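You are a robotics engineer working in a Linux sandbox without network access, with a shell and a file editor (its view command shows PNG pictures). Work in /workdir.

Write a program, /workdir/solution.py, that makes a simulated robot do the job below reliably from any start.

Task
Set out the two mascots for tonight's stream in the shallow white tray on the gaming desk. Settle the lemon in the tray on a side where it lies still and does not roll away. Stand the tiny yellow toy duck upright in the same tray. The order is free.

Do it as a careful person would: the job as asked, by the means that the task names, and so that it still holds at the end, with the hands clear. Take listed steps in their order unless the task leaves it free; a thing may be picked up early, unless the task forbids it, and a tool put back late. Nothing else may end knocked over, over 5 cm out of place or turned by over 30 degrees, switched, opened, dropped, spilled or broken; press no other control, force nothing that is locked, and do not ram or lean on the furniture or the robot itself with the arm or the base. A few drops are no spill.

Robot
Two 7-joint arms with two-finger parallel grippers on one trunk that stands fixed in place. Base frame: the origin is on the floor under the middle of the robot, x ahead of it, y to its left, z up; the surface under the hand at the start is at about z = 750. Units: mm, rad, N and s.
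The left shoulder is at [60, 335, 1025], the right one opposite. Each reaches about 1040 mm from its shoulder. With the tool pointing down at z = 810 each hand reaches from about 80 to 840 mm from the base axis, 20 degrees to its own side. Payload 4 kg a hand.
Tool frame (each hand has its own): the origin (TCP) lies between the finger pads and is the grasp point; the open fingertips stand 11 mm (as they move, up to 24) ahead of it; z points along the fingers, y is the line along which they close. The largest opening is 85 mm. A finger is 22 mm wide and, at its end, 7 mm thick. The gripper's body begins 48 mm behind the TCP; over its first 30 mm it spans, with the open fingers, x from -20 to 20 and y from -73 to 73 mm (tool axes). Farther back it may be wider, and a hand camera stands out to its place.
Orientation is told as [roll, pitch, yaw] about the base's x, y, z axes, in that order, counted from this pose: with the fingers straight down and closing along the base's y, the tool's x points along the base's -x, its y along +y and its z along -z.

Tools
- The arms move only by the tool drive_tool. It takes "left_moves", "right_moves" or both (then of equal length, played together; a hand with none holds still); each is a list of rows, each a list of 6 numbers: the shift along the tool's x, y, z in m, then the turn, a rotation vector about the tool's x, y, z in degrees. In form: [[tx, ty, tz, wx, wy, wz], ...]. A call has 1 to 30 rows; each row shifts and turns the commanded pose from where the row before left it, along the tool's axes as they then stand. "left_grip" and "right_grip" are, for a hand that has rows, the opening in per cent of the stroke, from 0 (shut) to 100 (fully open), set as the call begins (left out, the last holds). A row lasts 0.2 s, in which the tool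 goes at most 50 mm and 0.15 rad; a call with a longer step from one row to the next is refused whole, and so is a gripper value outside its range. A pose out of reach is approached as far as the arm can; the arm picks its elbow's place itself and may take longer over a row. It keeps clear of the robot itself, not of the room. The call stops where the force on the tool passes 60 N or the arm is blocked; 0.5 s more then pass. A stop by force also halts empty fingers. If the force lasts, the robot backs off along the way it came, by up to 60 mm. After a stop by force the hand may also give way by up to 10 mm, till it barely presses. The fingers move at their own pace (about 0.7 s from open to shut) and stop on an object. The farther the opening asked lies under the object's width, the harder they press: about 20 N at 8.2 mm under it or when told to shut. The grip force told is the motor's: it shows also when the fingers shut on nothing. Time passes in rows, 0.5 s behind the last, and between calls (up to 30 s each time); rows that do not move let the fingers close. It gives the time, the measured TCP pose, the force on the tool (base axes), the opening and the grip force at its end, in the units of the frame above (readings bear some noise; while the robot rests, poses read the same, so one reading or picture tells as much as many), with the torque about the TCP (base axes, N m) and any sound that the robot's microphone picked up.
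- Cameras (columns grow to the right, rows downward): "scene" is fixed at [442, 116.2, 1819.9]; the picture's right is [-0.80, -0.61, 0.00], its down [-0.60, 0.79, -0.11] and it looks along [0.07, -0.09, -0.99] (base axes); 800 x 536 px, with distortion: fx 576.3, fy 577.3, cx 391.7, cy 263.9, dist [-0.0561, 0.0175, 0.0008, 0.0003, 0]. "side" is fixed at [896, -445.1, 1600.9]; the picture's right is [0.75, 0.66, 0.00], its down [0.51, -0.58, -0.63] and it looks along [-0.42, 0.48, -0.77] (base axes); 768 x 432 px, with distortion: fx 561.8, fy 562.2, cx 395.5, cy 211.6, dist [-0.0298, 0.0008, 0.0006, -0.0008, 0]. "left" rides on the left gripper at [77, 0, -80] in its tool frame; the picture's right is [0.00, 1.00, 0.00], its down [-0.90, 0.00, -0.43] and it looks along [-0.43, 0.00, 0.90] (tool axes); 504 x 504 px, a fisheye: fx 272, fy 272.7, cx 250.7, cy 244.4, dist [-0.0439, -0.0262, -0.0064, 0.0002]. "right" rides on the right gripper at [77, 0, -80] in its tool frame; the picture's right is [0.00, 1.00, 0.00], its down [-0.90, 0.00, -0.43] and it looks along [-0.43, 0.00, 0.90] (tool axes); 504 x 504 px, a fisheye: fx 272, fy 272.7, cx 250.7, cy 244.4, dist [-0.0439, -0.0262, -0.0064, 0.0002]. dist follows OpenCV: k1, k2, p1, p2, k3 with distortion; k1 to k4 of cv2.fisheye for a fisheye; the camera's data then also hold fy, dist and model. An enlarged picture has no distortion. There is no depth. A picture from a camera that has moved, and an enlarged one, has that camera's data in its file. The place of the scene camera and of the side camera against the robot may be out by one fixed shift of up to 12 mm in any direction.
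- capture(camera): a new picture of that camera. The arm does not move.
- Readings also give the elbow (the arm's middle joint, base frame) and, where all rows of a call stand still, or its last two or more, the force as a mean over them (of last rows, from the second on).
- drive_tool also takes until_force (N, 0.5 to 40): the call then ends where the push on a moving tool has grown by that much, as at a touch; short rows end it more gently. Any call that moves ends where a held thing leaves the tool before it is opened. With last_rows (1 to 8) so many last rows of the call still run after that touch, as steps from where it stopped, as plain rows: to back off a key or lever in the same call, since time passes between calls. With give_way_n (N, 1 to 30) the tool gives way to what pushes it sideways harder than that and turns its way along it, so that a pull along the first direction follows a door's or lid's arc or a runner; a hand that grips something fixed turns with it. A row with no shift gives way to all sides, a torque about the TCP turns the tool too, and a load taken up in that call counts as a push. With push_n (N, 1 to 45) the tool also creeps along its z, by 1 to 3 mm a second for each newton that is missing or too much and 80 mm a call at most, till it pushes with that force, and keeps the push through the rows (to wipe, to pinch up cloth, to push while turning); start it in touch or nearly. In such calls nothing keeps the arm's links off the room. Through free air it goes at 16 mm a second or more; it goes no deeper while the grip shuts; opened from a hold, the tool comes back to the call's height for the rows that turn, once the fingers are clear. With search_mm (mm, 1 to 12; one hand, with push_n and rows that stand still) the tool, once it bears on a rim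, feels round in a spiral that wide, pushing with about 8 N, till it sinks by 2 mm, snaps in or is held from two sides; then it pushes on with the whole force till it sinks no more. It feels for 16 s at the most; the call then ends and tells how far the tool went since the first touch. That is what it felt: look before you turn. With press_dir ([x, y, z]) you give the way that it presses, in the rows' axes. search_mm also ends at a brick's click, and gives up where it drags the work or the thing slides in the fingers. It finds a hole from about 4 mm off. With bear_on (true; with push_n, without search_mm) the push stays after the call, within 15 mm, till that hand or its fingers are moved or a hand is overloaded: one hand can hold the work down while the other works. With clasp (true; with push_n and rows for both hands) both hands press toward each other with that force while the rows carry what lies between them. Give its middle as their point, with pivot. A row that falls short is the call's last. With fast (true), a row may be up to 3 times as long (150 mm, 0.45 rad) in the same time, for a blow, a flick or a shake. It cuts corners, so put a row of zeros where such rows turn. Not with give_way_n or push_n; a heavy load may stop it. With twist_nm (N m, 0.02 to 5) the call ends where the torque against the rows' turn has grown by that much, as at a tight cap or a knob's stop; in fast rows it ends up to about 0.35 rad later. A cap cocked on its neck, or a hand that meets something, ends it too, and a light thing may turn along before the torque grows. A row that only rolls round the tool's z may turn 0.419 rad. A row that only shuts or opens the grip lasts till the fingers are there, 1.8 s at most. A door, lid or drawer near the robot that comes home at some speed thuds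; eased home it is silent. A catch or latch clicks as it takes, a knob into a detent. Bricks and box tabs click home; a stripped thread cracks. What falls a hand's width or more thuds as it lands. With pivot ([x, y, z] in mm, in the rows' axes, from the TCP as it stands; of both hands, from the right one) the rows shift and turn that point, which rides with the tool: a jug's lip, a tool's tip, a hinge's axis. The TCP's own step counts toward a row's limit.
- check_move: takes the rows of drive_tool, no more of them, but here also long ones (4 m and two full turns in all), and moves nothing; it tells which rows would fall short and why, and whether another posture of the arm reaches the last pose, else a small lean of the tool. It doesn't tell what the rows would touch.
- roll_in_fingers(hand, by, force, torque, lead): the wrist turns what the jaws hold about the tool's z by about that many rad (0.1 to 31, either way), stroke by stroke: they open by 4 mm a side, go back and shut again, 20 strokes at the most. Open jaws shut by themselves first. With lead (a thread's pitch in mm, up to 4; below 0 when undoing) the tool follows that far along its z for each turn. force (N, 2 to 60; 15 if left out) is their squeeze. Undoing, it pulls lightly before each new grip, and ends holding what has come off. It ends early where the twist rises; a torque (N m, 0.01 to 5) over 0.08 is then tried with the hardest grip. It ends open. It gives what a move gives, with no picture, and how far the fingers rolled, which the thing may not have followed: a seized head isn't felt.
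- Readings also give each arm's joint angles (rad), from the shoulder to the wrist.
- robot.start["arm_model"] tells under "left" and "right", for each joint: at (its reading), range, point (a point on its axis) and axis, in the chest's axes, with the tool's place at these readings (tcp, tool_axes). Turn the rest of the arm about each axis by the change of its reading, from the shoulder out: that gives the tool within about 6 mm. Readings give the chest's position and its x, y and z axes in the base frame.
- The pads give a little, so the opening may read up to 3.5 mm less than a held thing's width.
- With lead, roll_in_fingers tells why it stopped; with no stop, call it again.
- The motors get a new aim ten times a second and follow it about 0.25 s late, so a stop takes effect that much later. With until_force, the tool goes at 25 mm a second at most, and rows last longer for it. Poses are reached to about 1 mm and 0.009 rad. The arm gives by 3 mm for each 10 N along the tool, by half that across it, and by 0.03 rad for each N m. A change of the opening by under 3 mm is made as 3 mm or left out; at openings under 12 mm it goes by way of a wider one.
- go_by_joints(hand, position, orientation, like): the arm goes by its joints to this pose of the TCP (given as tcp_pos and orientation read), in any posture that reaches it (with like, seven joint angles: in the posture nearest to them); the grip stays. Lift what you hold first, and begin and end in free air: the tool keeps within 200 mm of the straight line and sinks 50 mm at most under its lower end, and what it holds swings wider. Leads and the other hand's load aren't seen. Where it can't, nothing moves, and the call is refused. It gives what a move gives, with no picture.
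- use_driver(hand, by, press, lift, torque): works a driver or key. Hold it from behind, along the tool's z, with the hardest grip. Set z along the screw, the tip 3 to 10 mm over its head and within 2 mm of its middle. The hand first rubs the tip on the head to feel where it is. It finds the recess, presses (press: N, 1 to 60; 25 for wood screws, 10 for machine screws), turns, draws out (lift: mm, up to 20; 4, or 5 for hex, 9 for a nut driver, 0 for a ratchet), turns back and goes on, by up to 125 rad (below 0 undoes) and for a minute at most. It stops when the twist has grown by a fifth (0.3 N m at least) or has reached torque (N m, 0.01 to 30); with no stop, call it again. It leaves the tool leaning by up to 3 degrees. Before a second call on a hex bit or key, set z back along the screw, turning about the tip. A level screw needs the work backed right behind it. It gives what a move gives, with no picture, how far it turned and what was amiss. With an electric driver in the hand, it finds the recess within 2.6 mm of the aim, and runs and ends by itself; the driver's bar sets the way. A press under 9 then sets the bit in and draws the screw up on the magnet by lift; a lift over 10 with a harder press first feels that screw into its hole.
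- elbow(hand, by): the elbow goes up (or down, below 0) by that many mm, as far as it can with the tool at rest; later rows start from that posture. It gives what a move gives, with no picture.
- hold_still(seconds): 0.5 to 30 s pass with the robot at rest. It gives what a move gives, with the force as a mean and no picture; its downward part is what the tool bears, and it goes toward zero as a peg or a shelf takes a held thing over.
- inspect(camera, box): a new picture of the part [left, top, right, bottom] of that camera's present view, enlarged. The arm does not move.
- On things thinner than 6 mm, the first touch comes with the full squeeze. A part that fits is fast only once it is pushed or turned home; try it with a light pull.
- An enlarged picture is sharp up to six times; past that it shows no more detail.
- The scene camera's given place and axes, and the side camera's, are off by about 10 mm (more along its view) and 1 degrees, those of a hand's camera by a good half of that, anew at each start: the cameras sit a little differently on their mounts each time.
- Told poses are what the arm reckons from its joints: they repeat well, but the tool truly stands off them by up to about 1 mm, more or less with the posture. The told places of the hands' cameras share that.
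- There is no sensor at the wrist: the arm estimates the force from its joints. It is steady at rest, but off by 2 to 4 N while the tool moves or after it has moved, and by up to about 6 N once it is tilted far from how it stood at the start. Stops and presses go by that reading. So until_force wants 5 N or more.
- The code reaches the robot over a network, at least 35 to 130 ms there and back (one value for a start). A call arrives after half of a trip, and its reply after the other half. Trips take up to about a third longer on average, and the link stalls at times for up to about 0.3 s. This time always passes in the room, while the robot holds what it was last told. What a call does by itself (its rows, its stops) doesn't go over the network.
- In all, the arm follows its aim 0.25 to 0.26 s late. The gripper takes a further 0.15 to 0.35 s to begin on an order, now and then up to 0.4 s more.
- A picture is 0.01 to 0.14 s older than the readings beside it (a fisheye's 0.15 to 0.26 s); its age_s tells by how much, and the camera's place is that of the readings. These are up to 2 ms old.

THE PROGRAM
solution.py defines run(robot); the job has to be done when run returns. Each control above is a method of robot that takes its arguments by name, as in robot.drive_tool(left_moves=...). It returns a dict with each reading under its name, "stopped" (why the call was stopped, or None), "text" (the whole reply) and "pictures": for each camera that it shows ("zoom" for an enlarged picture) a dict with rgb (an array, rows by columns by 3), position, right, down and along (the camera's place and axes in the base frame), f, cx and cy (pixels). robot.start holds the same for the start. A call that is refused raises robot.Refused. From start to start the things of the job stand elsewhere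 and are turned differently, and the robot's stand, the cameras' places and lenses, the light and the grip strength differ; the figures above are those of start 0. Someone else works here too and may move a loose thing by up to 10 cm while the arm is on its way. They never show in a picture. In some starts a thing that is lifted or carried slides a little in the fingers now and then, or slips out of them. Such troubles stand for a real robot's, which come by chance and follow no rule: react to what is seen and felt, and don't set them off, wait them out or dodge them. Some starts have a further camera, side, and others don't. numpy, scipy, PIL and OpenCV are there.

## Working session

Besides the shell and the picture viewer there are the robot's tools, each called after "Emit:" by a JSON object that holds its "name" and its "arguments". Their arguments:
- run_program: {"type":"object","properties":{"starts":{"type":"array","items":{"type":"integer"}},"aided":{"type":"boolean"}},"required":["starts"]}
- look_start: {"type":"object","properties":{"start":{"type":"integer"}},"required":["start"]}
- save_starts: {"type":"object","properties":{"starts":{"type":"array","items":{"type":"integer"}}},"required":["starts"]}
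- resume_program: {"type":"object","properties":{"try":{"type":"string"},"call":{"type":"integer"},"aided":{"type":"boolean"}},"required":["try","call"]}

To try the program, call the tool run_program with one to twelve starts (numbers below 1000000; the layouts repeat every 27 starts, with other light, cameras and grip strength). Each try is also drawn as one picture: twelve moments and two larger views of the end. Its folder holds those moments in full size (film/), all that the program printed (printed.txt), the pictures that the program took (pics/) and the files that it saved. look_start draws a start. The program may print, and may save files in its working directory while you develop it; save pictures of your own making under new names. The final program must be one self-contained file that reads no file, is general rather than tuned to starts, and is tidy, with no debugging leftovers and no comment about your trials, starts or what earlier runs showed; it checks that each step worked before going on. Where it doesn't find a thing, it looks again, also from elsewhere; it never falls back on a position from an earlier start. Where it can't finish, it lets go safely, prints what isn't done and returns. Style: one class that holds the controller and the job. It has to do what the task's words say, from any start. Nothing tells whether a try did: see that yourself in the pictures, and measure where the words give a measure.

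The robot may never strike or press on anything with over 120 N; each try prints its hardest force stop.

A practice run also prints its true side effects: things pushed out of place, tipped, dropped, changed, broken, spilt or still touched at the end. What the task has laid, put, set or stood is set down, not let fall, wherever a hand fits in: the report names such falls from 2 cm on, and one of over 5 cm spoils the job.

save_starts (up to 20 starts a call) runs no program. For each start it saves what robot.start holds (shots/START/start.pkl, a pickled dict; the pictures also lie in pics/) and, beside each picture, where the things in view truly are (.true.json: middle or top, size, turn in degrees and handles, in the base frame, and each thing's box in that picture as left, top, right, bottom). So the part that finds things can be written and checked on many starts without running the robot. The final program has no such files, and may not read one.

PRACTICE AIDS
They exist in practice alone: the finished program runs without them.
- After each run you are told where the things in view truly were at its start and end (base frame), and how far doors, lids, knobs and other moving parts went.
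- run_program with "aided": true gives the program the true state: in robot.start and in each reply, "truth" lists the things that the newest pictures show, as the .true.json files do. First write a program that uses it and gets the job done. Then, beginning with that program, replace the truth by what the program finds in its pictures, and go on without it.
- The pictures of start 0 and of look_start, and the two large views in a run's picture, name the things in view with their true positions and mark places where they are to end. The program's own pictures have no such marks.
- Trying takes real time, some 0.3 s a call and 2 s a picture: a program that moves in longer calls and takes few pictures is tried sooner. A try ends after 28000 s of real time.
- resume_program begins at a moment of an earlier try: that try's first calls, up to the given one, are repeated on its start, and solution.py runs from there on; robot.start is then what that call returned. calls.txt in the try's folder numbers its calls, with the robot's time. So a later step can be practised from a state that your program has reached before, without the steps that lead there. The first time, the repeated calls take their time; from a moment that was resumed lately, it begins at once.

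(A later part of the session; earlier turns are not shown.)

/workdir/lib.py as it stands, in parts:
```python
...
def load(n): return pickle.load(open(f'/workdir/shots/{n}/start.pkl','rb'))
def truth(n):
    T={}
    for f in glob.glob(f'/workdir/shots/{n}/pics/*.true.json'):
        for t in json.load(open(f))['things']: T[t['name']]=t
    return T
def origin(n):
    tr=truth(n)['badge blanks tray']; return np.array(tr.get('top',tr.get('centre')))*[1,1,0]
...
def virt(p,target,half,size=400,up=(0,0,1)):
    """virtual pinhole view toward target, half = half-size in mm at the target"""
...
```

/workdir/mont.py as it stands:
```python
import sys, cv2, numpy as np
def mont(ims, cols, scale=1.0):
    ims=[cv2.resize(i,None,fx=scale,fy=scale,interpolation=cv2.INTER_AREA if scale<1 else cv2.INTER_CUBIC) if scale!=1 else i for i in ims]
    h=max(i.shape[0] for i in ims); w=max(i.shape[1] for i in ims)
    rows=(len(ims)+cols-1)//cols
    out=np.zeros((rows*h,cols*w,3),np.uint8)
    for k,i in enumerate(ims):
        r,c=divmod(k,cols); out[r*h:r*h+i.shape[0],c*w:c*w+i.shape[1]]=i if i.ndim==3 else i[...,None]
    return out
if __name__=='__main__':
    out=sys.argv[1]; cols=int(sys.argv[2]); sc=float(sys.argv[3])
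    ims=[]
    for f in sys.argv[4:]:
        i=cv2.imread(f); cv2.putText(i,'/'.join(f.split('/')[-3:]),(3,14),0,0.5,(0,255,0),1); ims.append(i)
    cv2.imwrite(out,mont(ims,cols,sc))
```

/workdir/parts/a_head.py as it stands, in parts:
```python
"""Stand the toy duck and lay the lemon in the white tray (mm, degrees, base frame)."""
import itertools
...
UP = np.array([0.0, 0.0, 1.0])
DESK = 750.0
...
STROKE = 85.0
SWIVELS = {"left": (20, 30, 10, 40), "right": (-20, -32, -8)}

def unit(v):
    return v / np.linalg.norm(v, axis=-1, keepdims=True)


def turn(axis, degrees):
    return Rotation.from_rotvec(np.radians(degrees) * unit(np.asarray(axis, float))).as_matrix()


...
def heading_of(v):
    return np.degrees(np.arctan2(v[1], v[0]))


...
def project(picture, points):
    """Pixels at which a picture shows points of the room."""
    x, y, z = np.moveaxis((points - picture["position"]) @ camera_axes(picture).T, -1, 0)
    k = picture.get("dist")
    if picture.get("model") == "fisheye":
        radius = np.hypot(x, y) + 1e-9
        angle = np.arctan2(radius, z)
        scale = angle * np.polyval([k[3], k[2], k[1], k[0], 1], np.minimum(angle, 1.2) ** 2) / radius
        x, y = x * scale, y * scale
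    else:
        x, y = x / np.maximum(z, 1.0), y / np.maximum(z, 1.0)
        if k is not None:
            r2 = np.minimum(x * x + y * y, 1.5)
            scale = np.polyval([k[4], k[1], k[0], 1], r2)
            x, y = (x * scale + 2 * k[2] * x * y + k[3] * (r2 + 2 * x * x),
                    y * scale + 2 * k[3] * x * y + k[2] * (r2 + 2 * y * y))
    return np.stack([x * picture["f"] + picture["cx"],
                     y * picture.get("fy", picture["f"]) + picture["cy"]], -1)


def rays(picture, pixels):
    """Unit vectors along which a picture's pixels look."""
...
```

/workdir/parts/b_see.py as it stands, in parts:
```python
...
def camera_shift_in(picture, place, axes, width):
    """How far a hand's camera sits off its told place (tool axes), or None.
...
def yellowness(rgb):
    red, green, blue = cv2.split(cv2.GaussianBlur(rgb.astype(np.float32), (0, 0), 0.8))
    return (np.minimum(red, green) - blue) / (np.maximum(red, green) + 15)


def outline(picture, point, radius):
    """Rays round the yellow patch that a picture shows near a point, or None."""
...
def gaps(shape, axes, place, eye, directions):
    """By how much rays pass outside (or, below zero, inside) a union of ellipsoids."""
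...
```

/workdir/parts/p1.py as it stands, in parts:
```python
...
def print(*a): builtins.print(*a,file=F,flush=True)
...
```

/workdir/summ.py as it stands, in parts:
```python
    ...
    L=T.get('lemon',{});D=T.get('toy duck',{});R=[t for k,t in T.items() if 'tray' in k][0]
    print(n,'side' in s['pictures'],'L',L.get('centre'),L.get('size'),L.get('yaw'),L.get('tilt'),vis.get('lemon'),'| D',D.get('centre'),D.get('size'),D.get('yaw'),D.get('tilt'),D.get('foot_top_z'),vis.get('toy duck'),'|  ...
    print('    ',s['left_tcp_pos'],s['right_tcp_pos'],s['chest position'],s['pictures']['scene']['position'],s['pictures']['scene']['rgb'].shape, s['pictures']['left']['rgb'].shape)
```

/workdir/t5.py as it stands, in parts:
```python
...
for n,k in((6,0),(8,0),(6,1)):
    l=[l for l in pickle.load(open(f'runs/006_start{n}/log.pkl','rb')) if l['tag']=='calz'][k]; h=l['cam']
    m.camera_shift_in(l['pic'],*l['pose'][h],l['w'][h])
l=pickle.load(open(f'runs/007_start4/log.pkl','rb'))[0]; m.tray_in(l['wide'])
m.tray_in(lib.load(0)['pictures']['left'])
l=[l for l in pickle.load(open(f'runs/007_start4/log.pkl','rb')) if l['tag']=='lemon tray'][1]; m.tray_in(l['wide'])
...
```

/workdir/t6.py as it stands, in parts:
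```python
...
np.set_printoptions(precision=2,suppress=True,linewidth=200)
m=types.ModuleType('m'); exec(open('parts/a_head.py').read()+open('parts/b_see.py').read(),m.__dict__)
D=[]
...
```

```bash
cd /workdir; python - <<'E'
s=open('parts/a_head.py').read()
s=s.replace('''SWIVELS =''','''
# Each mascot as a union of ellipsoids (middle, radii) about the middle of its body, with its mean
# area as seen, the radius of a close look, the outline's slack and the heights at which it may lie.
DUCK = {"name": "duck", "area": 370.0, "look": 28.0, "slack": 0.5, "heights": (DESK + 5, DESK + 140),
        "shape": np.array([(0, 0, 0, 10.6, 8.7, 7.9), (4.1, 0, 12.15, 6.3, 6.3, 6.3),
                           (8.7, 0, 11.1, 6.1, 3, 1.75), (3, 0, 7, 5, 4.8, 3),
                           (0, 0, -7.4, 8, 8, 0.7), (0, 0, -6.2, 8, 8, 0.7)])}
LEMON = {"name": "lemon", "area": 3400.0, "look": 70.0, "slack": 1.8, "heights": (DESK + 26, DESK + 34),
         "shape": np.array([(2, 0, 0, 39.5, 29.3, 29.3), (-28, 0, 0, 16, 8, 8)])}

SWIVELS =''')
open('parts/a_head.py','w').write(s)
s=open('parts/b_see.py').read()
s+='''
def resting_turns(thing):
    """Axes in which a mascot may rest, to start a fit from."""
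    upright = [turn(UP, yaw) for yaw in range(0, 360, 60)]
    if thing is LEMON:
        return upright
    return upright + [turn(UP, yaw) @ turn((0, 1, 0), 90) @ turn(UP, roll)
                      for yaw in range(0, 360, 45) for roll in range(0, 360, 90)]


def pose_in(picture, thing, point, turns=None):
    """The pose (axes, middle) of a mascot that a close look shows near a point, or None."""
    directions = outline(picture, point, thing["look"])
    if directions is None:
        return None
    eye, view = picture["position"], unit(directions.mean(0))
    solid_angle = abs(np.cross(directions - view, np.roll(directions, 1, 0) - view).sum(0) @ view) / 2
    middle = eye + view * np.sqrt(thing["area"] / solid_angle)
    low, high = thing["heights"]
    fits = []
    for axes in turns or resting_turns(thing):
        def pose(values):
            return Rotation.from_rotvec(values[3:] / 20).as_matrix() @ axes, values[:3]

        def misfit(values):
            off_height = (values[2] - np.clip(values[2], low, high)) * 30 / np.linalg.norm(middle - eye)
            return np.r_[gaps(thing["shape"], *pose(values), eye, directions) / thing["slack"],
                         0.3 * values[3:5], off_height]

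        start = np.r_[middle - axes @ thing["shape"][:2, :3].mean(0) / 2, 0, 0, 0]
        fit = least_squares(misfit, start, loss="soft_l1", f_scale=0.4, max_nfev=20, ftol=1e-3)
        fits.append((fit.cost, np.mean(np.abs(fit.fun) < 1), pose(fit.x)))
    _, share, (axes, middle) = min(fits, key=lambda fit: fit[0])
    leeway = 5 + 0.05 * np.linalg.norm(middle - eye)
    return (axes, middle) if share > 0.75 and low - leeway < middle[2] < high + leeway else None


def yellow_spots(picture, thing):
    """Places at which yellow patches of a picture could be this mascot, going by their size."""
    yellow = yellowness(picture["rgb"])
    eye = picture["position"]
    spots = []
    for limit in (0.42, 0.3, 0.16):
        _, _, boxes, middles = cv2.connectedComponentsWithStats((yellow > limit).astype(np.uint8))
        for (_, _, width, height, area), pixel in zip(boxes[1:], middles[1:]):
            if area < 25 or area < 0.35 * width * height or max(width, height) > 2.6 * min(width, height):
                continue
            view, across, down = rays(picture, pixel + [(0, 0), (1, 0), (0, 1)])
            scale = 1 / np.sqrt(area * np.linalg.norm(np.cross(across - view, down - view)))
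            if view[2] > -0.1:
                continue
            distance = scale * np.sqrt(thing["area"])
            fitting = np.clip(distance, *np.sort((thing["heights"] - eye[2]) / view[2]))
            as_lemon = scale * np.sqrt(LEMON["area"]) * view[2] / (LEMON["heights"][0] - eye[2])
            if not 0.65 * fitting < distance < 1.5 * fitting:
                continue
            if thing is DUCK and view[2] < -0.6 and 0.75 < as_lemon < 1.4:
                continue
            spot = eye + view * fitting
            if all(np.linalg.norm(np.cross(other - eye, view)) > thing["look"] / 2 for other in spots):
                spots.append(spot)
    return spots

'''
open('parts/b_see.py','w').write(s)
E
cat > t7.py <<'E'
import types,time,pickle,numpy as np,lib,cv2,sys
from mont import mont
np.set_printoptions(precision=1,suppress=True,linewidth=200)
m=types.ModuleType('m'); exec(open('parts/a_head.py').read()+open('parts/b_see.py').read().replace("    leeway =","    DBG[:]=[share,sorted(fits,key=lambda f:f[0])]\n    leeway ="),m.__dict__); m.DBG=[]
def body(t):
    return np.array(t['centre'])-(m.turn(m.UP,t['yaw']-90)@[2.2,0,5] if t['tilt']<30 else 0)
tt=0;k=0
for run,ns in(('006',(1,2,4,5,6,7,8,9)),('007',(8,4,5))):
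  for n in ns:
    L=pickle.load(open(f'runs/{run}_start{n}/log.pkl','rb')); sh={}
    for l in L:
        h=l['cam']
        if l['tag']==('calz' if run=='006' else 'cal') and h not in sh: sh[h]=m.camera_shift_in(l['pic'],*l['pose'][h],l['w'][h])
    for l in L:
        h=l['cam']; p=l['pic']
        if p is None or p.get('model')=='fisheye' or l['tag'] in('cal','calz','tray','hand'): continue
        if sh.get(h) is not None: p['position']=p['position']+l['pose'][h][1]@sh[h]
        lem=l['tag'].startswith('lemon'); t=l['T']['lemon' if lem else 'toy duck']; X=np.array(t['centre']) if lem else body(t)
        m.DBG[:]=[]; t0=time.time(); r=m.pose_in(p,m.LEMON if lem else m.DUCK,np.array(t['centre'])); tt+=time.time()-t0;k+=1
        if not m.DBG: print(n,h,l['tag'],'no outline'); continue
        c,_,(R,x)=m.DBG[1][0]; tilt=np.degrees(np.arccos(R[2,2]))
        alt=[f[0] for f in m.DBG[1] if abs(np.degrees(np.arccos(f[2][0][2,2]))-tilt)>35]
        print(n,h,l['tag'],'OK ' if r else 'BAD','share %.2f cost %.1f alt %.1f'%(m.DBG[0],c,alt[0] if alt else 0),x-X,'yaw %.0f'%((m.heading_of(R[:,0])-t['yaw']+(0 if lem else 90)+180)%360-180),'tilt %.0f/%d'%(tilt,t['tilt']))
print(tt/k)
E
python t7.py
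```

```text
1 left near OK  share 1.00 cost 0.7 alt 6.4 [ 1.6  0.1 -0.7] yaw 1 tilt 1/0
1 left near2 OK  share 1.00 cost 0.6 alt 3.4 [ 0.9 -0.1 -0.2] yaw 0 tilt 1/0
1 left gripped BAD share 0.99 cost 1.2 alt 12.1 [-108.4  -56.4   44.6] yaw -112 tilt 90/0
1 left carry2 OK  share 1.00 cost 0.0 alt 18.0 [-104.1   65.7   32.5] yaw 71 tilt 90/10
1 left end OK  share 1.00 cost 0.1 alt 11.3 [-127.    71.4  110.1] yaw -117 tilt 86/0
2 left near OK  share 1.00 cost 0.9 alt 7.5 [ 1.7 -0.1 -0.9] yaw -2 tilt 0/0
2 left near2 OK  share 1.00 cost 0.8 alt 4.3 [ 1.4 -0.4 -0.6] yaw -2 tilt 0/0
2 left gripped OK  share 1.00 cost 0.3 alt 4.0 [-102.5  -67.2   32.9] yaw -133 tilt 92/4
2 left carry2 OK  share 1.00 cost 0.1 alt 3.6 [-111.9   40.4   34.6] yaw -120 tilt 90/4
2 left end OK  share 0.95 cost 5.1 alt 10.2 [ 1.1 -1.  -1.4] yaw 0 tilt 0/0
4 left near OK  share 1.00 cost 0.6 alt 6.2 [ 0.5 -0.2 -0.6] yaw 2 tilt 1/0
4 left near2 OK  share 1.00 cost 1.0 alt 5.3 [-0.3  0.1 -0. ] yaw 1 tilt 1/0
4 left gripped BAD share 0.98 cost 2.8 alt 7.0 [-110.8  -52.6   39.2] yaw 107 tilt 88/4
4 left carry2 OK  share 1.00 cost 0.0 alt 0.0 [-97.8  49.5  54.3] yaw -131 tilt 90/2
4 left end OK  share 0.99 cost 2.4 alt 3.0 [ 2.   0.8 -1.5] yaw -0 tilt 1/0
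5 left near OK  share 1.00 cost 0.8 alt 13.7 [-0.3  1.  -0.6] yaw -1 tilt 0/0
5 left near2 OK  share 1.00 cost 1.0 alt 17.3 [-0.9  1.1 -1.1] yaw -1 tilt 0/0
5 left gripped BAD share 0.98 cost 2.5 alt 5.7 [-99.5 -61.2  38.9] yaw -161 tilt 91/5
5 left carry2 OK  share 1.00 cost 0.0 alt 17.2 [-102.8   33.1   47. ] yaw -60 tilt 90/4
5 left end OK  share 0.97 cost 3.0 alt 4.8 [ 0.7 -0.5 -0.8] yaw -1 tilt 1/0
6 left near OK  share 1.00 cost 1.4 alt 8.4 [ 0.8 -1.  -0.1] yaw 1 tilt 0/0
6 left near2 OK  share 1.00 cost 0.9 alt 6.4 [ 0.5 -0.9  0.4] yaw 2 tilt 1/0
6 left gripped OK  share 0.97 cost 3.7 alt 5.5 [-86.9 -65.2  36.6] yaw 167 tilt 97/11
6 left carry2 OK  share 1.00 cost 0.1 alt 7.3 [-96.9  31.8  33.3] yaw -149 tilt 90/6
6 left end OK  share 0.96 cost 3.4 alt 8.0 [ 0.3 -0.7 -0.9] yaw -1 tilt 1/0
7 left near no outline
7 left near2 OK  share 1.00 cost 0.7 alt 9.3 [-1.3  1.  -0. ] yaw 0 tilt 0/0
7 left gripped OK  share 0.98 cost 1.4 alt 7.7 [-102.3  -68.    34. ] yaw -152 tilt 78/0
7 left carry2 OK  share 0.98 cost 2.2 alt 66.3 [-75.4  89.3 106.9] yaw 144 tilt 107/95
7 left end OK  share 1.00 cost 0.0 alt 34.9 [-106.3   91.6  115.5] yaw 27 tilt 90/96
8 left near OK  share 1.00 cost 0.8 alt 4.4 [ 0.9 -1.1 -0.8] yaw 1 tilt 0/0
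8 left near2 OK  share 1.00 cost 1.0 alt 4.9 [ 1.  -1.1 -0.4] yaw 2 tilt 1/0
8 left gripped OK  share 0.99 cost 0.6 alt 10.9 [-99.5 -34.2  38.5] yaw 97 tilt 90/2
8 left carry2 OK  share 1.00 cost 0.0 alt 9.0 [-122.9   90.4  116.4] yaw 78 tilt 90/99
8 left end OK  share 0.98 cost 4.6 alt 15.3 [-175.6  115.3  107.1] yaw -131 tilt 166/90
9 left near OK  share 1.00 cost 1.1 alt 3.9 [-0.9 -5.3  2.9] yaw 2 tilt 1/0
9 left near2 OK  share 1.00 cost 1.4 alt 2.5 [-0.6 -2.6  2.7] yaw 1 tilt 1/0
9 left gripped BAD share 0.97 cost 3.1 alt 4.3 [-93.1 -61.4  40. ] yaw 130 tilt 72/0
9 left carry2 OK  share 1.00 cost 0.0 alt 0.1 [-104.8   54.1   32.9] yaw -122 tilt 90/1
9 left end OK  share 1.00 cost 1.7 alt 9.9 [-3.7 -2.9  1.6] yaw 1 tilt 1/0
8 scene lemon OK  share 1.00 cost 1.7 alt 0.0 [-6.   1.6 10.6] yaw 2 tilt 4/0
8 scene duck OK  share 1.00 cost 1.1 alt 4.8 [-4.  -0.8 -0.3] yaw 0 tilt 0/0
8 side lemon OK  share 1.00 cost 1.7 alt 0.0 [-15.4   8.5  -1. ] yaw -4 tilt 5/0
8 side duck OK  share 1.00 cost 0.8 alt 1.3 [-12.7  18.5 -10.6] yaw -1 tilt 1/0
8 right lemon OK  share 1.00 cost 1.5 alt 0.0 [ 1.9 -0.9  0.9] yaw -2 tilt 3/0
8 right lemon OK  share 1.00 cost 1.4 alt 0.0 [ 2.6 -1.5  1. ] yaw -1 tilt 8/0
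8 right lemon at OK  share 0.99 cost 2.8 alt 13.2 [ 2.1 -1.3  0.1] yaw -1 tilt 11/0
8 right lemon held BAD share 0.81 cost 13.1 alt 0.0 [-0.5 -1.5 -1.9] yaw 1 tilt 13/0
8 right lemon tray OK  share 0.98 cost 3.1 alt 0.0 [-0.1 -1.6 -2.3] yaw -1 tilt 14/0
8 right lemon tray OK  share 0.95 cost 4.3 alt 0.0 [ 0.4 -1.7 -4.6] yaw -1 tilt 6/0
8 scene lemon tray OK  share 0.99 cost 3.7 alt 0.0 [ -9.8 -10.  -25.7] yaw 179 tilt 15/0
8 side lemon tray no outline
4 scene lemon OK  share 0.98 cost 1.9 alt 0.0 [-7.1 20.6  0.2] yaw -3 tilt 13/0
4 scene duck OK  share 0.96 cost 3.8 alt 5.5 [-5.1 16.9  2.2] yaw 1 tilt 1/0
4 side lemon OK  share 1.00 cost 1.8 alt 0.0 [-4.4  1.6  6.1] yaw -1 tilt 8/0
4 side duck OK  share 1.00 cost 0.5 alt 2.2 [-7.   4.2 -0.9] yaw 0 tilt 1/0
4 right lemon OK  share 0.99 cost 1.6 alt 0.0 [ 1.3 -0.3 -0.4] yaw -1 tilt 10/0
4 right lemon OK  share 1.00 cost 1.5 alt 0.0 [ 1.2 -1.   1.2] yaw -1 tilt 6/0
4 right lemon at OK  share 0.99 cost 2.2 alt 0.0 [ 1.1 -1.1  0.3] yaw -1 tilt 12/0
4 right lemon held BAD share 0.71 cost 20.9 alt 0.0 [-0.1 -2.2 -0.4] yaw 2 tilt 10/0
4 right lemon tray OK  share 0.98 cost 2.8 alt 0.0 [ 0.  -1.  -1.8] yaw -0 tilt 15/0
4 right lemon tray OK  share 0.98 cost 3.9 alt 0.0 [ 4.9 -2.8 -6. ] yaw 179 tilt 19/0
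4 scene lemon tray OK  share 0.82 cost 14.1 alt 0.0 [  5.9  -8.1 -57.2] yaw 1 tilt 6/0
4 side lemon tray OK  share 0.86 cost 9.7 alt 0.0 [-16.2   3.8 -12.9] yaw 175 tilt 15/0
5 scene lemon OK  share 0.96 cost 3.5 alt 0.0 [-2.4 12.7 -2. ] yaw -1 tilt 13/0
5 scene duck OK  share 1.00 cost 0.6 alt 8.2 [-3.7 13.9  1.9] yaw -0 tilt 1/0
5 side lemon OK  share 1.00 cost 1.6 alt 11.9 [11.1 -7.5  4.6] yaw 3 tilt 3/0
5 side duck OK  share 1.00 cost 0.9 alt 1.9 [ 4.9  2.9 -2.2] yaw 0 tilt 1/0
5 right lemon OK  share 0.99 cost 1.6 alt 0.0 [-0.8  3.4 -1. ] yaw -1 tilt 13/0
5 right lemon OK  share 1.00 cost 1.4 alt 0.0 [-0.6  1.6  1.9] yaw -1 tilt 8/0
5 right lemon at OK  share 0.99 cost 2.0 alt 0.0 [-0.6  0.4  0.5] yaw -0 tilt 12/0
5 right lemon held OK  share 0.76 cost 17.5 alt 29.7 [ 0.8  4.1 -5.9] yaw -2 tilt 29/0
5 right lemon tray OK  share 0.99 cost 4.2 alt 0.0 [ 3.6  0.5 -6. ] yaw -1 tilt 22/0
5 right lemon tray OK  share 0.97 cost 4.4 alt 0.0 [  4.2   0.7 -10. ] yaw -0 tilt 3/0
5 scene lemon tray OK  share 0.97 cost 3.7 alt 0.0 [-23.3   3.5 -51.7] yaw -1 tilt 10/0
5 side lemon tray OK  share 0.97 cost 3.7 alt 0.0 [10.3 -3.2 -6.2] yaw 175 tilt 17/0
0.3339026225240607
```

```bash
cd /workdir; python - <<'E'
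s=open('parts/b_see.py').read()
a=s.index('    middle = eye + view * np.sqrt(thing["area"]'); b=s.index('    _, share, (axes')
s=s[:a]+'''    distance = np.sqrt(thing["area"] / solid_angle)
    low, high = thing["heights"]
    fits = []
    for axes in turns or resting_turns(thing):
        def pose(values):
            return Rotation.from_rotvec(values[3:] / 20).as_matrix() @ axes, values[:3]

        def misfit(values):
            scale = distance / np.linalg.norm(values[:3] - eye) / thing["slack"]
            off_height = (values[2] - np.clip(values[2], low, high)) * 60 / distance
            return np.r_[scale * gaps(thing["shape"], *pose(values), eye, directions),
                         thing["steadiness"] * values[3:5], off_height]

        start = np.r_[eye + view * distance - axes @ thing["shape"][:, :3].mean(0) / 2, 0, 0, 0]
        fit = least_squares(misfit, start, loss="soft_l1", f_scale=0.4, max_nfev=20, ftol=1e-3, method="dogbox",
                            bounds=(start - np.r_[[0.3 * distance] * 3, 15, 15, 40],
                                    start + np.r_[[0.3 * distance] * 3, 15, 15, 40]))
        fits.append((fit.cost, np.mean(np.abs(fit.fun) < 1), pose(fit.x)))
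'''+s[b:]
s=s.replace("leeway = 5 + 0.05 * np.linalg.norm(middle - eye)","leeway = 5 + 0.06 * distance")
open('parts/b_see.py','w').write(s)
s=open('parts/a_head.py').read()
s=s.replace('"slack": 0.5,','"slack": 0.5, "steadiness": 0.3,').replace('"slack": 1.8,','"slack": 1.8, "steadiness": 2.0,')
open('parts/a_head.py','w').write(s)
E
python t7.py | grep -v -E "near|scene lemon|side lemon"; grep -E "STOP|err \[ *-?[0-9]{2}" runs/006_start9/log.txt | cut -c1-150 | head -5
```

```text
1 left gripped OK  share 0.85 cost 11.7 alt 23.1 [ 1.   0.6 -0.5] yaw -6 tilt 2/0
1 left carry2 OK  share 0.81 cost 17.8 alt 33.6 [ 2.9 -0.9 -0.7] yaw 1 tilt 11/10
1 left end OK  share 0.87 cost 11.4 alt 20.3 [ 2.7 -1.4 -2.2] yaw -2 tilt 1/0
2 left gripped OK  share 0.92 cost 6.9 alt 12.0 [ 2.8  0.1 -1.1] yaw 3 tilt 5/4
2 left carry2 BAD share 0.30 cost 93.6 alt 108.6 [-30.7  14.8   4.7] yaw -85 tilt 94/4
2 left end OK  share 0.95 cost 4.8 alt 9.9 [ 1.2 -1.1 -1.5] yaw 0 tilt 0/0
4 left gripped OK  share 0.91 cost 6.8 alt 21.2 [-0.3  0.4 -1. ] yaw -11 tilt 4/4
4 left carry2 BAD share 0.29 cost 99.8 alt 123.4 [-24.6  13.9   6.9] yaw -30 tilt 97/2
4 left end OK  share 0.99 cost 2.5 alt 11.7 [ 2.1  0.7 -1.6] yaw 0 tilt 1/0
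5 left gripped OK  share 0.95 cost 5.6 alt 17.9 [-0.4  1.3 -0.7] yaw 6 tilt 4/5
5 left carry2 OK  share 0.82 cost 17.3 alt 25.3 [1.3 0.8 0.2] yaw 17 tilt 1/4
5 left end OK  share 0.97 cost 3.0 alt 11.6 [ 0.7 -0.5 -0.8] yaw -1 tilt 1/0
6 left gripped OK  share 0.91 cost 7.8 alt 18.5 [ 1.1 -1.9 -0.5] yaw -6 tilt 11/11
6 left carry2 BAD share 0.22 cost 84.3 alt 94.8 [-34.6  23.5   5.4] yaw -28 tilt 43/6
6 left end OK  share 0.96 cost 3.4 alt 13.4 [ 0.4 -0.7 -1. ] yaw -0 tilt 1/0
7 left gripped OK  share 0.92 cost 8.4 alt 19.4 [ 0.7  0.6 -0.2] yaw 0 tilt 1/0
7 left carry2 BAD share 0.71 cost 22.7 alt 51.4 [ 8.5 18.  -1. ] yaw 33 tilt 110/95
7 left end BAD share 0.72 cost 20.2 alt 39.2 [ 7.8 -4.  -0.2] yaw 104 tilt 91/96
8 left gripped OK  share 0.86 cost 10.6 alt 17.2 [ 1.9  0.2 -0.2] yaw -5 tilt 4/2
8 left carry2 OK  share 0.81 cost 14.7 alt 23.5 [-19.9  13.8   6.1] yaw -106 tilt 66/99
8 left end OK  share 0.86 cost 15.9 alt 96.8 [-6.5 -3.1  0.6] yaw -95 tilt 92/90
9 left gripped OK  share 0.96 cost 3.9 alt 16.1 [-0.5 -4.4  2.7] yaw -4 tilt 1/0
9 left carry2 BAD share 0.26 cost 89.1 alt 125.7 [-30.8   7.6  13.2] yaw -137 tilt 108/1
9 left end OK  share 1.00 cost 1.5 alt 9.2 [-3.7 -2.9  1.6] yaw 1 tilt 1/0
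8 scene duck OK  share 1.00 cost 1.3 alt 32.0 [-4.  -0.8 -0.4] yaw 0 tilt 0/0
8 side duck OK  share 1.00 cost 0.8 alt 1.3 [-12.7  18.5 -10.6] yaw -1 tilt 1/0
8 right lemon OK  share 1.00 cost 1.5 alt 0.0 [ 1.9 -1.   1.6] yaw -2 tilt 0/0
8 right lemon OK  share 0.99 cost 2.8 alt 0.0 [ 3.2 -1.5  2.1] yaw -2 tilt 5/0
8 right lemon at OK  share 0.99 cost 5.1 alt 0.0 [ 2.6 -1.4  0.7] yaw -1 tilt 8/0
8 right lemon held BAD share 0.82 cost 17.5 alt 0.0 [ 0.2 -1.7 -1.2] yaw 1 tilt 10/0
8 right lemon tray OK  share 0.98 cost 5.2 alt 0.0 [-0.8 -1.4 -0.2] yaw -2 tilt 6/0
8 right lemon tray OK  share 0.95 cost 4.3 alt 0.0 [ 0.8 -1.7 -4.4] yaw -1 tilt 0/0
4 scene duck OK  share 0.96 cost 3.8 alt 5.1 [-4.9 16.9  1.8] yaw 1 tilt 1/0
4 side duck OK  share 1.00 cost 0.6 alt 2.3 [-7.   4.3 -0.9] yaw 0 tilt 1/0
4 right lemon OK  share 0.99 cost 1.7 alt 0.0 [ 0.7 -0.2 -0.3] yaw -2 tilt 0/0
4 right lemon OK  share 1.00 cost 2.0 alt 0.0 [ 1.5 -1.1  2.7] yaw -1 tilt 1/0
4 right lemon at OK  share 0.99 cost 4.1 alt 0.0 [ 1.4 -1.2  1.6] yaw -1 tilt 6/0
4 right lemon held BAD share 0.71 cost 24.3 alt 0.0 [ 0.4 -2.4  1.1] yaw 2 tilt 4/0
4 right lemon tray OK  share 0.98 cost 4.4 alt 0.0 [-0.2 -1.   0.7] yaw -0 tilt 3/0
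4 right lemon tray OK  share 0.92 cost 5.4 alt 0.0 [ 3.9 -2.8 -7.6] yaw -180 tilt 0/0
5 scene duck OK  share 1.00 cost 0.7 alt 31.8 [-3.7 13.9  1.9] yaw -0 tilt 1/0
5 side duck OK  share 1.00 cost 0.8 alt 1.8 [ 4.9  3.  -2.2] yaw 0 tilt 1/0
5 right lemon OK  share 1.00 cost 1.7 alt 0.0 [-0.6  4.1 -0.5] yaw -1 tilt 0/0
5 right lemon OK  share 0.99 cost 2.5 alt 0.0 [-0.7  1.   3.5] yaw -0 tilt 2/0
5 right lemon at OK  share 0.99 cost 4.3 alt 0.0 [-0.7 -0.1  1.3] yaw -0 tilt 8/0
5 right lemon held BAD share 0.73 cost 23.0 alt 0.0 [ 0.6  2.9 -2.7] yaw -2 tilt 13/0
5 right lemon tray OK  share 0.98 cost 7.5 alt 0.0 [ 3.5  0.5 -3.8] yaw -1 tilt 10/0
5 right lemon tray OK  share 0.97 cost 4.5 alt 0.0 [ 4.5  0.7 -9.8] yaw -0 tilt 0/0
0.35498602766739695
right -> [ 340.  -162.3  835. ] err [ 26.3 -67.2  71.7] 24.4 q [1.093, 1.44, 2.258, 2.131, -1.042, 2.051, -3.067] elb [265.9, 33.9, 1075.0] F [0.0, 0.
right -> [ 143.2 -210.   847.3] err [126.6   0.2 -10.4] 25.19 q [1.443, 1.388, 2.176, 2.532, -1.038, 1.709, -1.953] elb [127.9, 79.0, 1096.9] F [1.2, 
left -> [ 400. -130.  950.] err [34.1 34.2 26.7] 3.6 q [0.403, 0.822, -1.07, 1.241, 0.827, 1.417, 1.866] elb [343.8, 217.9, 1315.0] F [0.2, 0.1, 0.5] 
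left -> [ 292.3 -210.   835. ] err [142.1 114.6 141.6] 10.5 q [0.401, 0.824, -1.07, 1.241, 0.827, 1.417, 1.866] elb [344.0, 219.1, 1314.9] F [-0.1, 0.
left -> [ 316.1 -168.7  835. ] err [118.3  73.3 141.7] 52.96 q [0.401, 0.824, -1.07, 1.241, 0.827, 1.417, 1.866] elb [344.0, 219.1, 1314.9] F [0.0, 0.
```

```bash
cd /workdir; cat > t8.py <<'E'
import types,time,pickle,numpy as np,lib,cv2,sys
from mont import mont
m=types.ModuleType('m'); exec(open('parts/a_head.py').read()+open('parts/b_see.py').read().replace("    leeway =","    DBG[:]=[share,sorted(fits,key=lambda f:f[0])]\n    leeway ="),m.__dict__); m.DBG=[]
def draw(p,thing,X,size=300):
    d=m.outline(p,X,thing['look'])
    if d is None: return cv2.resize(p['rgb'][...,::-1],(size,size))
    m.pose_in(p,thing,X); c,_,(R,x)=m.DBG[1][0]
    q=lib.virt(p,p['position']+m.unit(d.mean(0))*np.linalg.norm(x-p['position']),thing['look']*.7,size,up=(.1,.1,1)); im=q['rgb'][...,::-1].copy()
    G=np.stack(np.meshgrid(np.arange(size),np.arange(size)),-1).reshape(-1,2)
    k=(m.gaps(thing['shape'],R,x,p['position'],lib.ray(q,G))<0).reshape(size,size).astype(np.uint8); cv2.drawContours(im,cv2.findContours(k,0,1)[0],-1,(255,0,0),1)
    for u in lib.project(q,p['position']+100*d): cv2.circle(im,tuple((u*8).round().astype(int)),8,(0,0,255),-1,cv2.LINE_AA,3)
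    cv2.putText(im,'%.2f %.1f'%(m.DBG[0],c),(2,14),0,.5,(0,255,0),1)
    return im
if __name__=='__main__':
  ims=[]
  for n,tag in((1,'end'),(2,'end'),(7,'carry2'),(7,'end'),(8,'end'),(8,'carry2'),(1,'gripped'),(1,'carry2'),(5,'carry2'),(8,'gripped')):
    l=[l for l in pickle.load(open(f'runs/006_start{n}/log.pkl','rb')) if l['tag']==tag and l['pic'].get('model')!='fisheye'][0]
    ims.append(draw(l['pic'],m.DUCK,np.array(l['T']['toy duck']['centre'])))
  cv2.imwrite('v/a.png',mont(ims,5))
E
python t8.py
```

```text
(no output)
```

View /workdir/v/a.png

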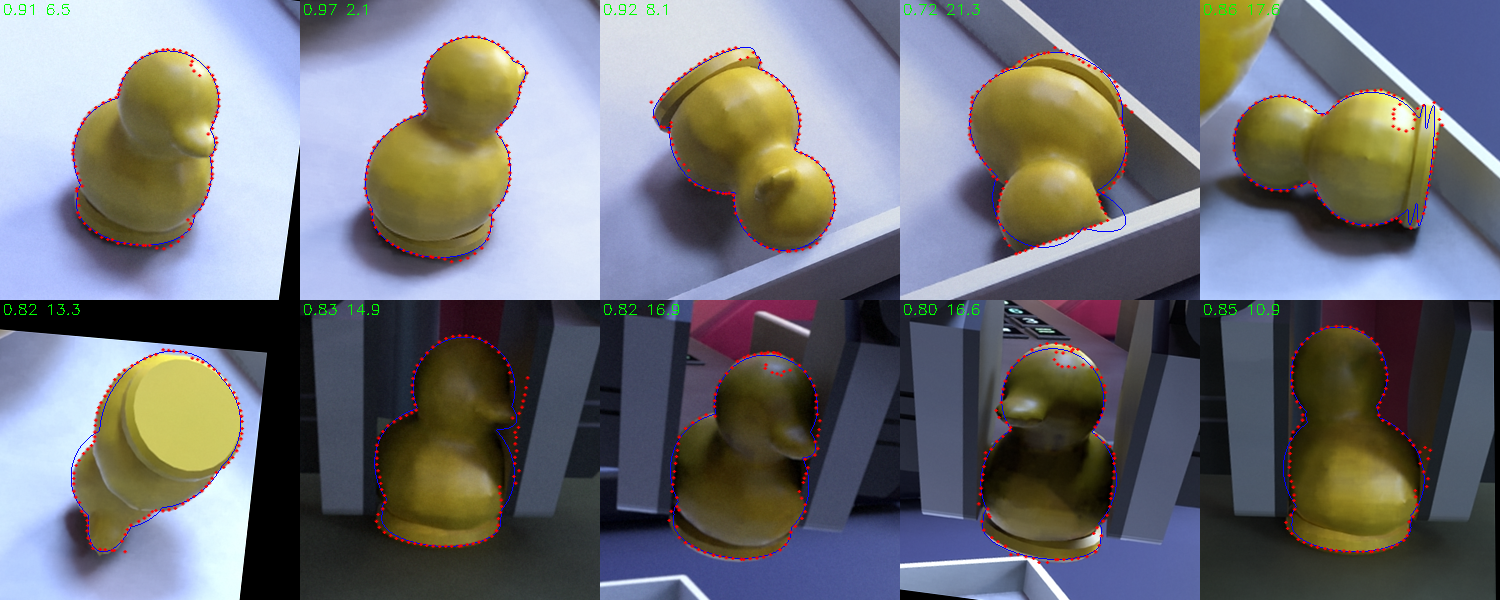

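```bash
cd /workdir; cat > t9.py <<'E'
from lib import *
from mont import mont
seen=set();ims=[]
for n in range(40):
    T=truth(n);O=origin(n)
    for k,t in T.items():
        if k not in seen and not any(w in k for w in('key','knob')): seen.add(k); print(k,np.array(t.get('centre',t.get('top')))-O,t.get('size'),t.get('yaw'),t.get('foot_top_z'))
    if 'desk microphone' in T:
        for c,p in load(n)['pictures'].items():
            if c in('side','scene'):
                u=project(p,O+[150,480,1080])
                if 40<u[0]<p['rgb'].shape[1]-40 and 30<u[1]<p['rgb'].shape[0]-30 and len(ims)<10 and c=='side':
                    q=virt(p,O+[170,470,1020],220,320); im=np.clip(q['rgb'][...,::-1]*1.8,0,255).astype(np.uint8)
                    for X in([203,454,1144],[203,454,1080],[203,454,1000],[88,515,1080],[88,515,750]):
                        cv2.circle(im,tuple(project(q,O+X).astype(int)),3,(0,255,0),-1)
                    cv2.putText(im,str(n),(3,14),0,.5,(0,255,0)); ims.append(im)
print([ (n,(np.array(truth(n)['toy duck']['centre'])-origin(n))[:2].astype(int).tolist()) for n in range(27) if 'toy duck' in truth(n)])
cv2.imwrite('v/a.png',mont(ims,5))
E
python t9.py
```

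```text
lemon [  78. -199.  778.] [85.0, 58.0, 56.0] -76.0 [750.0, 806.0]
badge blanks tray [  0.   0. 753.] [100.0, 150.0] -90.0 None
toy duck [388. 394. 862.] [18.0, 26.0, 26.0] 16.0 [849.0, 875.0]
desk microphone [ 88. 515. 947.] [261.0, 124.0, 394.0] -28.0 [750.0, 1144.0]
laptop lid [421.  18. 910.] None None None
laptop space bar [262.  48. 774.] None None None
smoked glass jar [ 18. 390. 800.] [66.0, 64.0, 100.0] -90.0 [750.0, 850.0]
monitor controller [235. 375. 781.] [190.0, 150.0, 62.0] -82.0 [750.0, 812.0]
laptop [275.  18. 762.] [385.0, 275.0, 24.0] -90.0 [750.0, 774.0]
[(0, [388, 394]), (1, [381, 456]), (2, [403, 416]), (3, [361, 426]), (4, [361, 461]), (5, [373, 452]), (6, [354, 469]), (7, [397, 411]), (8, [391, 421]), (9, [399, 391]), (10, [363, 472]), (11, [388, 436]), (12, [380, 427]), (13, [369, 406]), (14, [384, 430]), (15, [385, 418]), (16, [413, 397]), (17, [414, 382]), (18, [373, 447]), (19, [357, 454]), (20, [394, 379]), (21, [370, 396]), (22, [392, 382]), (23, [355, 474]), (24, [371, 394]), (25, [386, 391]), (26, [383, 395])]
```

View /workdir/v/a.png

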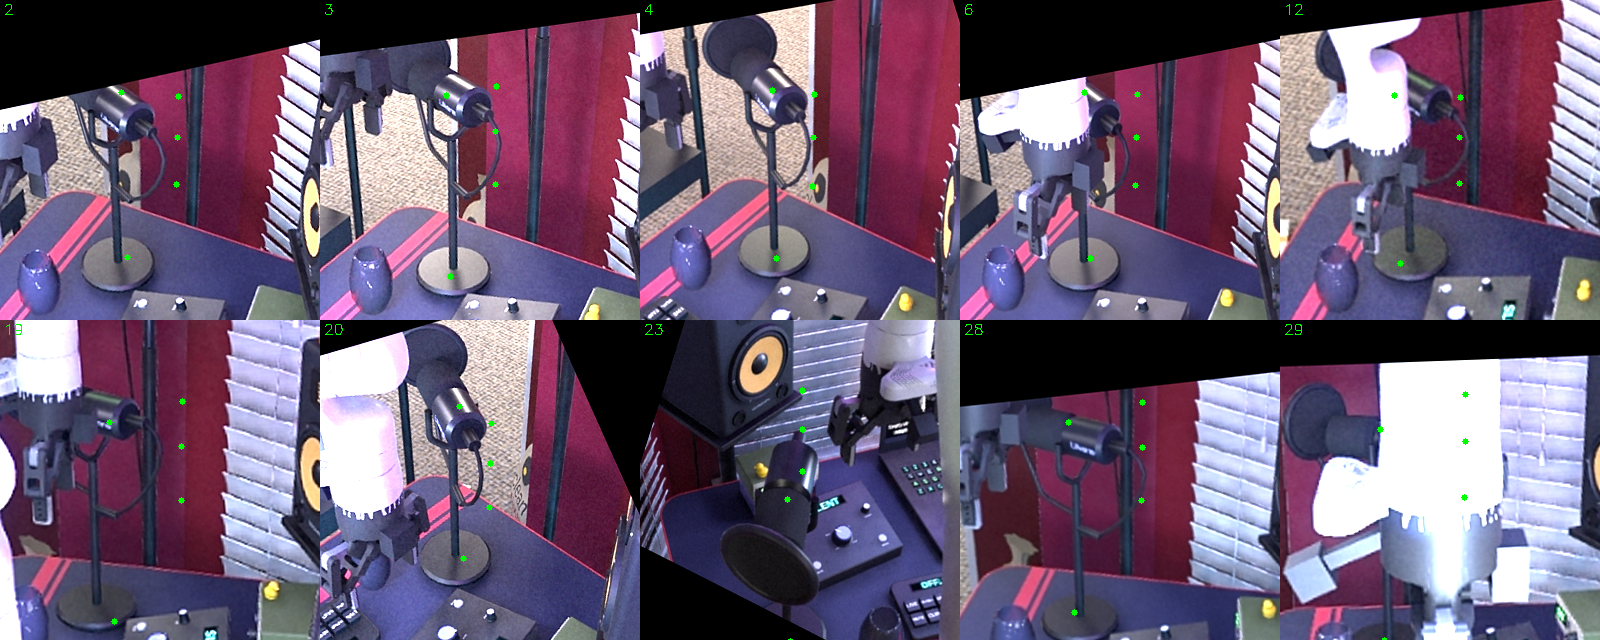

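```bash
cd /workdir; python - <<'E'
s=open('parts/b_see.py').read()
a=s.index('def resting_turns'); b=s.index('def yellow_spots')
s=s[:a]+'''def resting_turns(thing):
    """Axes in which a mascot may rest, to start a fit from."""
    upright = [turn(UP, yaw) for yaw in range(0, 360, 60)]
    if thing is LEMON:
        return upright
    return upright + [turn(UP, yaw) @ turn((0, 1, 0), 92) @ turn(UP, roll)
                      for yaw in range(0, 360, 45) for roll in range(0, 360, 90)]


def fit_pose(thing, eye, directions, turns, tilt_weight):
    """The pose (axes, middle) in which a mascot shows these outline rays, or None.

    Each fit starts from one of the turns and is held near its tilt with the given weight.
    """
    view = unit(directions.mean(0))
    solid_angle = abs(np.cross(directions - view, np.roll(directions, 1, 0) - view).sum(0) @ view) / 2
    distance = np.sqrt(thing["area"] / solid_angle)
    low, high = thing["heights"]
    freedom = np.r_[[0.3 * distance] * 3, [25] * 3]

    def pose(values, axes):
        return Rotation.from_rotvec(values[3:] / 20).as_matrix() @ axes, values[:3]

    def misfit(values, first_axes):
        axes, middle = pose(values, first_axes)
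        off = gaps(thing["shape"], axes, middle, eye, directions) / thing["slack"]
        off *= distance / np.linalg.norm(middle - eye)
        standing = abs(first_axes[2, 2])
        return np.r_[0.5 * np.sign(off) * np.sqrt(np.log1p(4 * off ** 2)),
                     tilt_weight * (axes[2] - first_axes[2]) * (standing, standing, 1),
                     (middle[2] - np.clip(middle[2], low, high)) * 60 / distance]

    fits = []
    for axes in turns:
        start = np.r_[eye + view * distance - axes @ thing["shape"][:, :3].mean(0) / 2, 0, 0, 0]
        fit = least_squares(misfit, start, args=(axes,), method="dogbox", max_nfev=25, ftol=1e-3,
                            bounds=(start - freedom, start + freedom))
        fits.append((fit.cost, np.mean(np.abs(fit.fun) < 0.63), pose(fit.x, axes)))
    _, share, (axes, middle) = min(fits, key=lambda fit: fit[0])
    leeway = 5 + 0.06 * distance
    return (axes, middle) if share > 0.72 and low - leeway < middle[2] < high + leeway else None


'''+s[b:]
open('parts/b_see.py','w').write(s)
s=open('parts/a_head.py').read()
s=s.replace(' "steadiness": 0.3,','').replace(' "steadiness": 2.0,','').replace("(0, 0, -7.4, 8, 8, 0.7), (0, 0, -6.2, 8, 8, 0.7)","(0, 0, -7.3, 8.1, 8.1, 0.8), (0, 0, -6.1, 8.1, 8.1, 1)")
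open('parts/a_head.py','w').write(s)
for f in('t7.py','t8.py'):
    s=open(f).read()
    s=s.replace("m.DBG=[]\n","m.DBG=[]\ndef pose_in(p,th,X):\n    d=m.outline(p,X,th['look'])\n    return None if d is None else m.fit_pose(th,p['position'],d,m.resting_turns(th),8 if th is m.DUCK else 15)\nm.pose_in=pose_in\n",1)
    open(f,'w').write(s)
E
python t7.py | grep -v -E "^9|scene lemon|side lemon|carry2 BAD" | cut -c1-100 | awk '{printf "%s%s", $0, (NR%2?"  ||  ":"\n")}'; cat > t10.py <<'E'
import types,time,pickle,numpy as np,lib,cv2
m=types.ModuleType('m'); exec(open('parts/a_head.py').read()+open('parts/b_see.py').read(),m.__dict__)
for th,name in((m.DUCK,'toy duck'),(m.LEMON,'lemon')):
    R={}
    for n in range(40):
        S=lib.load(n);T=lib.truth(n)
        if name not in T: continue
        X=np.array(T[name]['centre'])
        for c,p in S['pictures'].items():
            sp=[s for s in m.yellow_spots(p,th) if 100<s[0]<950 and abs(s[1])<650]
            good=[s for s in sp if np.linalg.norm(np.cross(m.unit(s-p['position']),X-p['position']))<30]
            vis=any(t['name']==name for t in lib.json.load(open(f'shots/{n}/pics/000_{c}.true.json'))['things'])
            R.setdefault(c,[]).append((vis,len(good)>0,len(sp)-len(good),np.linalg.norm(good[0]-X) if good else 0))
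    for c,r in R.items(): r=np.array(r); print(name,c,'vis',r[:,0].sum(),'found',r[:,1].sum(),'false',r[:,2].sum(),r[:,2].max(),'maxerr',r[:,3].max().round())
E
python t10.py
```

```text
1 left near OK  share 1.00 cost 0.6 alt 11.6 [ 1.7  0.1 -0.8] yaw 1 tilt 1/0  ||  1 left near2 OK  share 1.00 cost 0.4 alt 15.5 [ 0.9 -0.1 -0.3] yaw 1 tilt 1/0
1 left gripped OK  share 0.82 cost 7.3 alt 20.3 [ 0.9  0.7 -0.7] yaw -4 tilt 0/0  ||  1 left carry2 OK  share 0.78 cost 10.7 alt 19.1 [ 2.7 -0.9 -0.8] yaw 1 tilt 9/10
1 left end OK  share 0.85 cost 6.6 alt 13.6 [ 2.7 -1.4 -2.2] yaw -0 tilt 1/0  ||  2 left near OK  share 1.00 cost 0.7 alt 12.2 [ 1.7 -0.  -1. ] yaw -2 tilt 1/0
2 left near2 OK  share 1.00 cost 0.7 alt 15.0 [ 1.5 -0.3 -0.7] yaw -2 tilt 0/0  ||  2 left gripped OK  share 0.91 cost 5.0 alt 20.9 [ 2.4 -0.2 -1. ] yaw 3 tilt 5/4
2 left end OK  share 0.94 cost 3.2 alt 11.5 [ 1.2 -1.1 -1.5] yaw 0 tilt 0/0  ||  4 left near OK  share 1.00 cost 0.5 alt 13.5 [ 0.6 -0.1 -0.7] yaw 2 tilt 1/0
4 left near2 OK  share 1.00 cost 0.9 alt 15.7 [-0.3  0.2 -0. ] yaw 2 tilt 1/0  ||  4 left gripped OK  share 0.90 cost 5.1 alt 20.6 [-0.6  0.2 -0.9] yaw -13 tilt 3/4
4 left end OK  share 0.98 cost 2.3 alt 12.0 [ 2.2  0.7 -1.7] yaw 0 tilt 0/0  ||  5 left near OK  share 1.00 cost 0.6 alt 12.9 [-0.2  1.1 -0.7] yaw -1 tilt 0/0
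5 left near2 OK  share 1.00 cost 0.8 alt 15.0 [-0.8  1.1 -1.1] yaw -1 tilt 1/0  ||  5 left gripped OK  share 0.95 cost 4.6 alt 18.4 [-0.3  1.3 -0.7] yaw 5 tilt 4/5
5 left carry2 OK  share 0.81 cost 10.3 alt 20.0 [0.9 1.  0.3] yaw 14 tilt 2/4  ||  5 left end OK  share 0.96 cost 2.4 alt 12.7 [ 1.  -0.6 -1. ] yaw -1 tilt 1/0
6 left near OK  share 1.00 cost 1.1 alt 16.1 [ 0.9 -1.  -0.1] yaw 1 tilt 1/0  ||  6 left near2 OK  share 1.00 cost 0.7 alt 17.1 [ 0.5 -0.8  0.4] yaw 2 tilt 1/0
6 left gripped OK  share 0.88 cost 6.7 alt 20.7 [ 0.8 -2.  -0.4] yaw -6 tilt 10/11  ||  6 left end OK  share 0.96 cost 2.8 alt 12.3 [ 0.4 -0.7 -1. ] yaw -0 tilt 0/0
7 left near no outline  ||  7 left near2 OK  share 1.00 cost 0.6 alt 13.1 [-1.2  1.1 -0.1] yaw 0 tilt 0/0
7 left gripped OK  share 0.91 cost 4.6 alt 19.8 [ 0.7  0.7 -0.3] yaw -1 tilt 0/0  ||  7 left carry2 OK  share 0.80 cost 10.9 alt 30.0 [ 6.9 19.4  1.5] yaw -14 tilt 101/95
7 left end OK  share 0.83 cost 10.7 alt 23.7 [ 5.9 -2.5  1.1] yaw 110 tilt 93/96  ||  8 left near OK  share 1.00 cost 0.6 alt 11.8 [ 1.  -1.1 -0.8] yaw 1 tilt 0/0
8 left near2 OK  share 1.00 cost 0.8 alt 15.6 [ 1.  -1.1 -0.5] yaw 2 tilt 0/0  ||  8 left gripped OK  share 0.86 cost 6.9 alt 22.0 [ 1.2  0.  -0. ] yaw -4 tilt 1/2
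8 left end OK  share 0.91 cost 6.2 alt 33.0 [-6.7 -3.1  0.8] yaw -94 tilt 91/90  ||  8 scene duck OK  share 1.00 cost 1.2 alt 21.2 [-4.  -0.8 -0.1] yaw 0 tilt 0/0
8 side duck OK  share 1.00 cost 0.8 alt 3.2 [-12.5  19.5 -11.4] yaw -1 tilt 1/0  ||  8 right lemon OK  share 1.00 cost 1.4 alt 0.0 [ 1.9 -1.   1.5] yaw -2 tilt 1/0
8 right lemon OK  share 0.99 cost 2.3 alt 0.0 [ 3.3 -1.5  2.3] yaw -2 tilt 4/0  ||  8 right lemon at OK  share 0.97 cost 4.6 alt 0.0 [ 3.2 -1.5  1.2] yaw -1 tilt 6/0
8 right lemon held BAD share 0.46 cost 27.3 alt 0.0 [ -4.8  -0.5 -12.2] yaw 0 tilt 4/0  ||  8 right lemon tray OK  share 0.98 cost 4.4 alt 0.0 [-0.9 -1.4  0.3] yaw -2 tilt 4/0
8 right lemon tray OK  share 0.95 cost 3.4 alt 0.0 [ 0.7 -1.7 -4.8] yaw -1 tilt 1/0  ||  4 scene duck OK  share 0.96 cost 2.7 alt 18.6 [-4.4 16.9  1. ] yaw 1 tilt 1/0
4 side duck OK  share 1.00 cost 0.6 alt 1.2 [-7.7  5.8 -2.7] yaw -1 tilt 1/0  ||  4 right lemon OK  share 0.99 cost 1.5 alt 0.0 [ 0.7 -0.2 -0.2] yaw -2 tilt 0/0
4 right lemon OK  share 1.00 cost 1.7 alt 0.0 [ 1.4 -1.1  2.2] yaw -1 tilt 2/0  ||  4 right lemon at OK  share 0.98 cost 3.4 alt 0.0 [ 1.6 -1.2  2. ] yaw -1 tilt 4/0
4 right lemon held BAD share 0.38 cost 29.8 alt 0.0 [ -9.7  -3.4 -14.4] yaw -148 tilt 1/0  ||  4 right lemon tray OK  share 0.98 cost 3.5 alt 0.0 [-0.  -1.   0.6] yaw -0 tilt 3/0
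4 right lemon tray OK  share 0.93 cost 3.8 alt 0.0 [ 3.9 -2.8 -7. ] yaw -180 tilt 0/0  ||  5 scene duck OK  share 1.00 cost 0.8 alt 18.3 [-3.8 14.1  1.4] yaw -0 tilt 2/0
5 side duck OK  share 1.00 cost 0.8 alt 2.0 [ 5.   3.5 -2.7] yaw 0 tilt 1/0  ||  5 right lemon OK  share 0.98 cost 1.5 alt 0.0 [-0.6  4.1 -0.5] yaw -1 tilt 0/0
5 right lemon OK  share 0.99 cost 2.0 alt 0.0 [-0.7  1.1  3.2] yaw -1 tilt 3/0  ||  5 right lemon at OK  share 0.99 cost 3.8 alt 0.0 [-0.8 -0.4  1.7] yaw -0 tilt 6/0
5 right lemon held BAD share 0.54 cost 23.5 alt 0.0 [  0.8   6.2 -12.6] yaw -1 tilt 5/0  ||  5 right lemon tray OK  share 0.96 cost 6.5 alt 0.0 [ 3.4  0.4 -2.5] yaw -2 tilt 5/0
5 right lemon tray OK  share 0.96 cost 4.4 alt 0.0 [ 4.4  0.7 -9.3] yaw -1 tilt 0/0  ||  0.32191164242593867
toy duck scene vis 40.0 found 37.0 false 73.0 4.0 maxerr 144.0
toy duck right vis 40.0 found 37.0 false 71.0 4.0 maxerr 258.0
toy duck left vis 40.0 found 26.0 false 67.0 3.0 maxerr 208.0
toy duck side vis 40.0 found 40.0 false 35.0 3.0 maxerr 278.0
lemon scene vis 40.0 found 37.0 false 28.0 2.0 maxerr 34.0
lemon right vis 40.0 found 40.0 false 3.0 1.0 maxerr 24.0
lemon left vis 40.0 found 29.0 false 0.0 0.0 maxerr 28.0
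lemon side vis 40.0 found 40.0 false 0.0 0.0 maxerr 29.0
```

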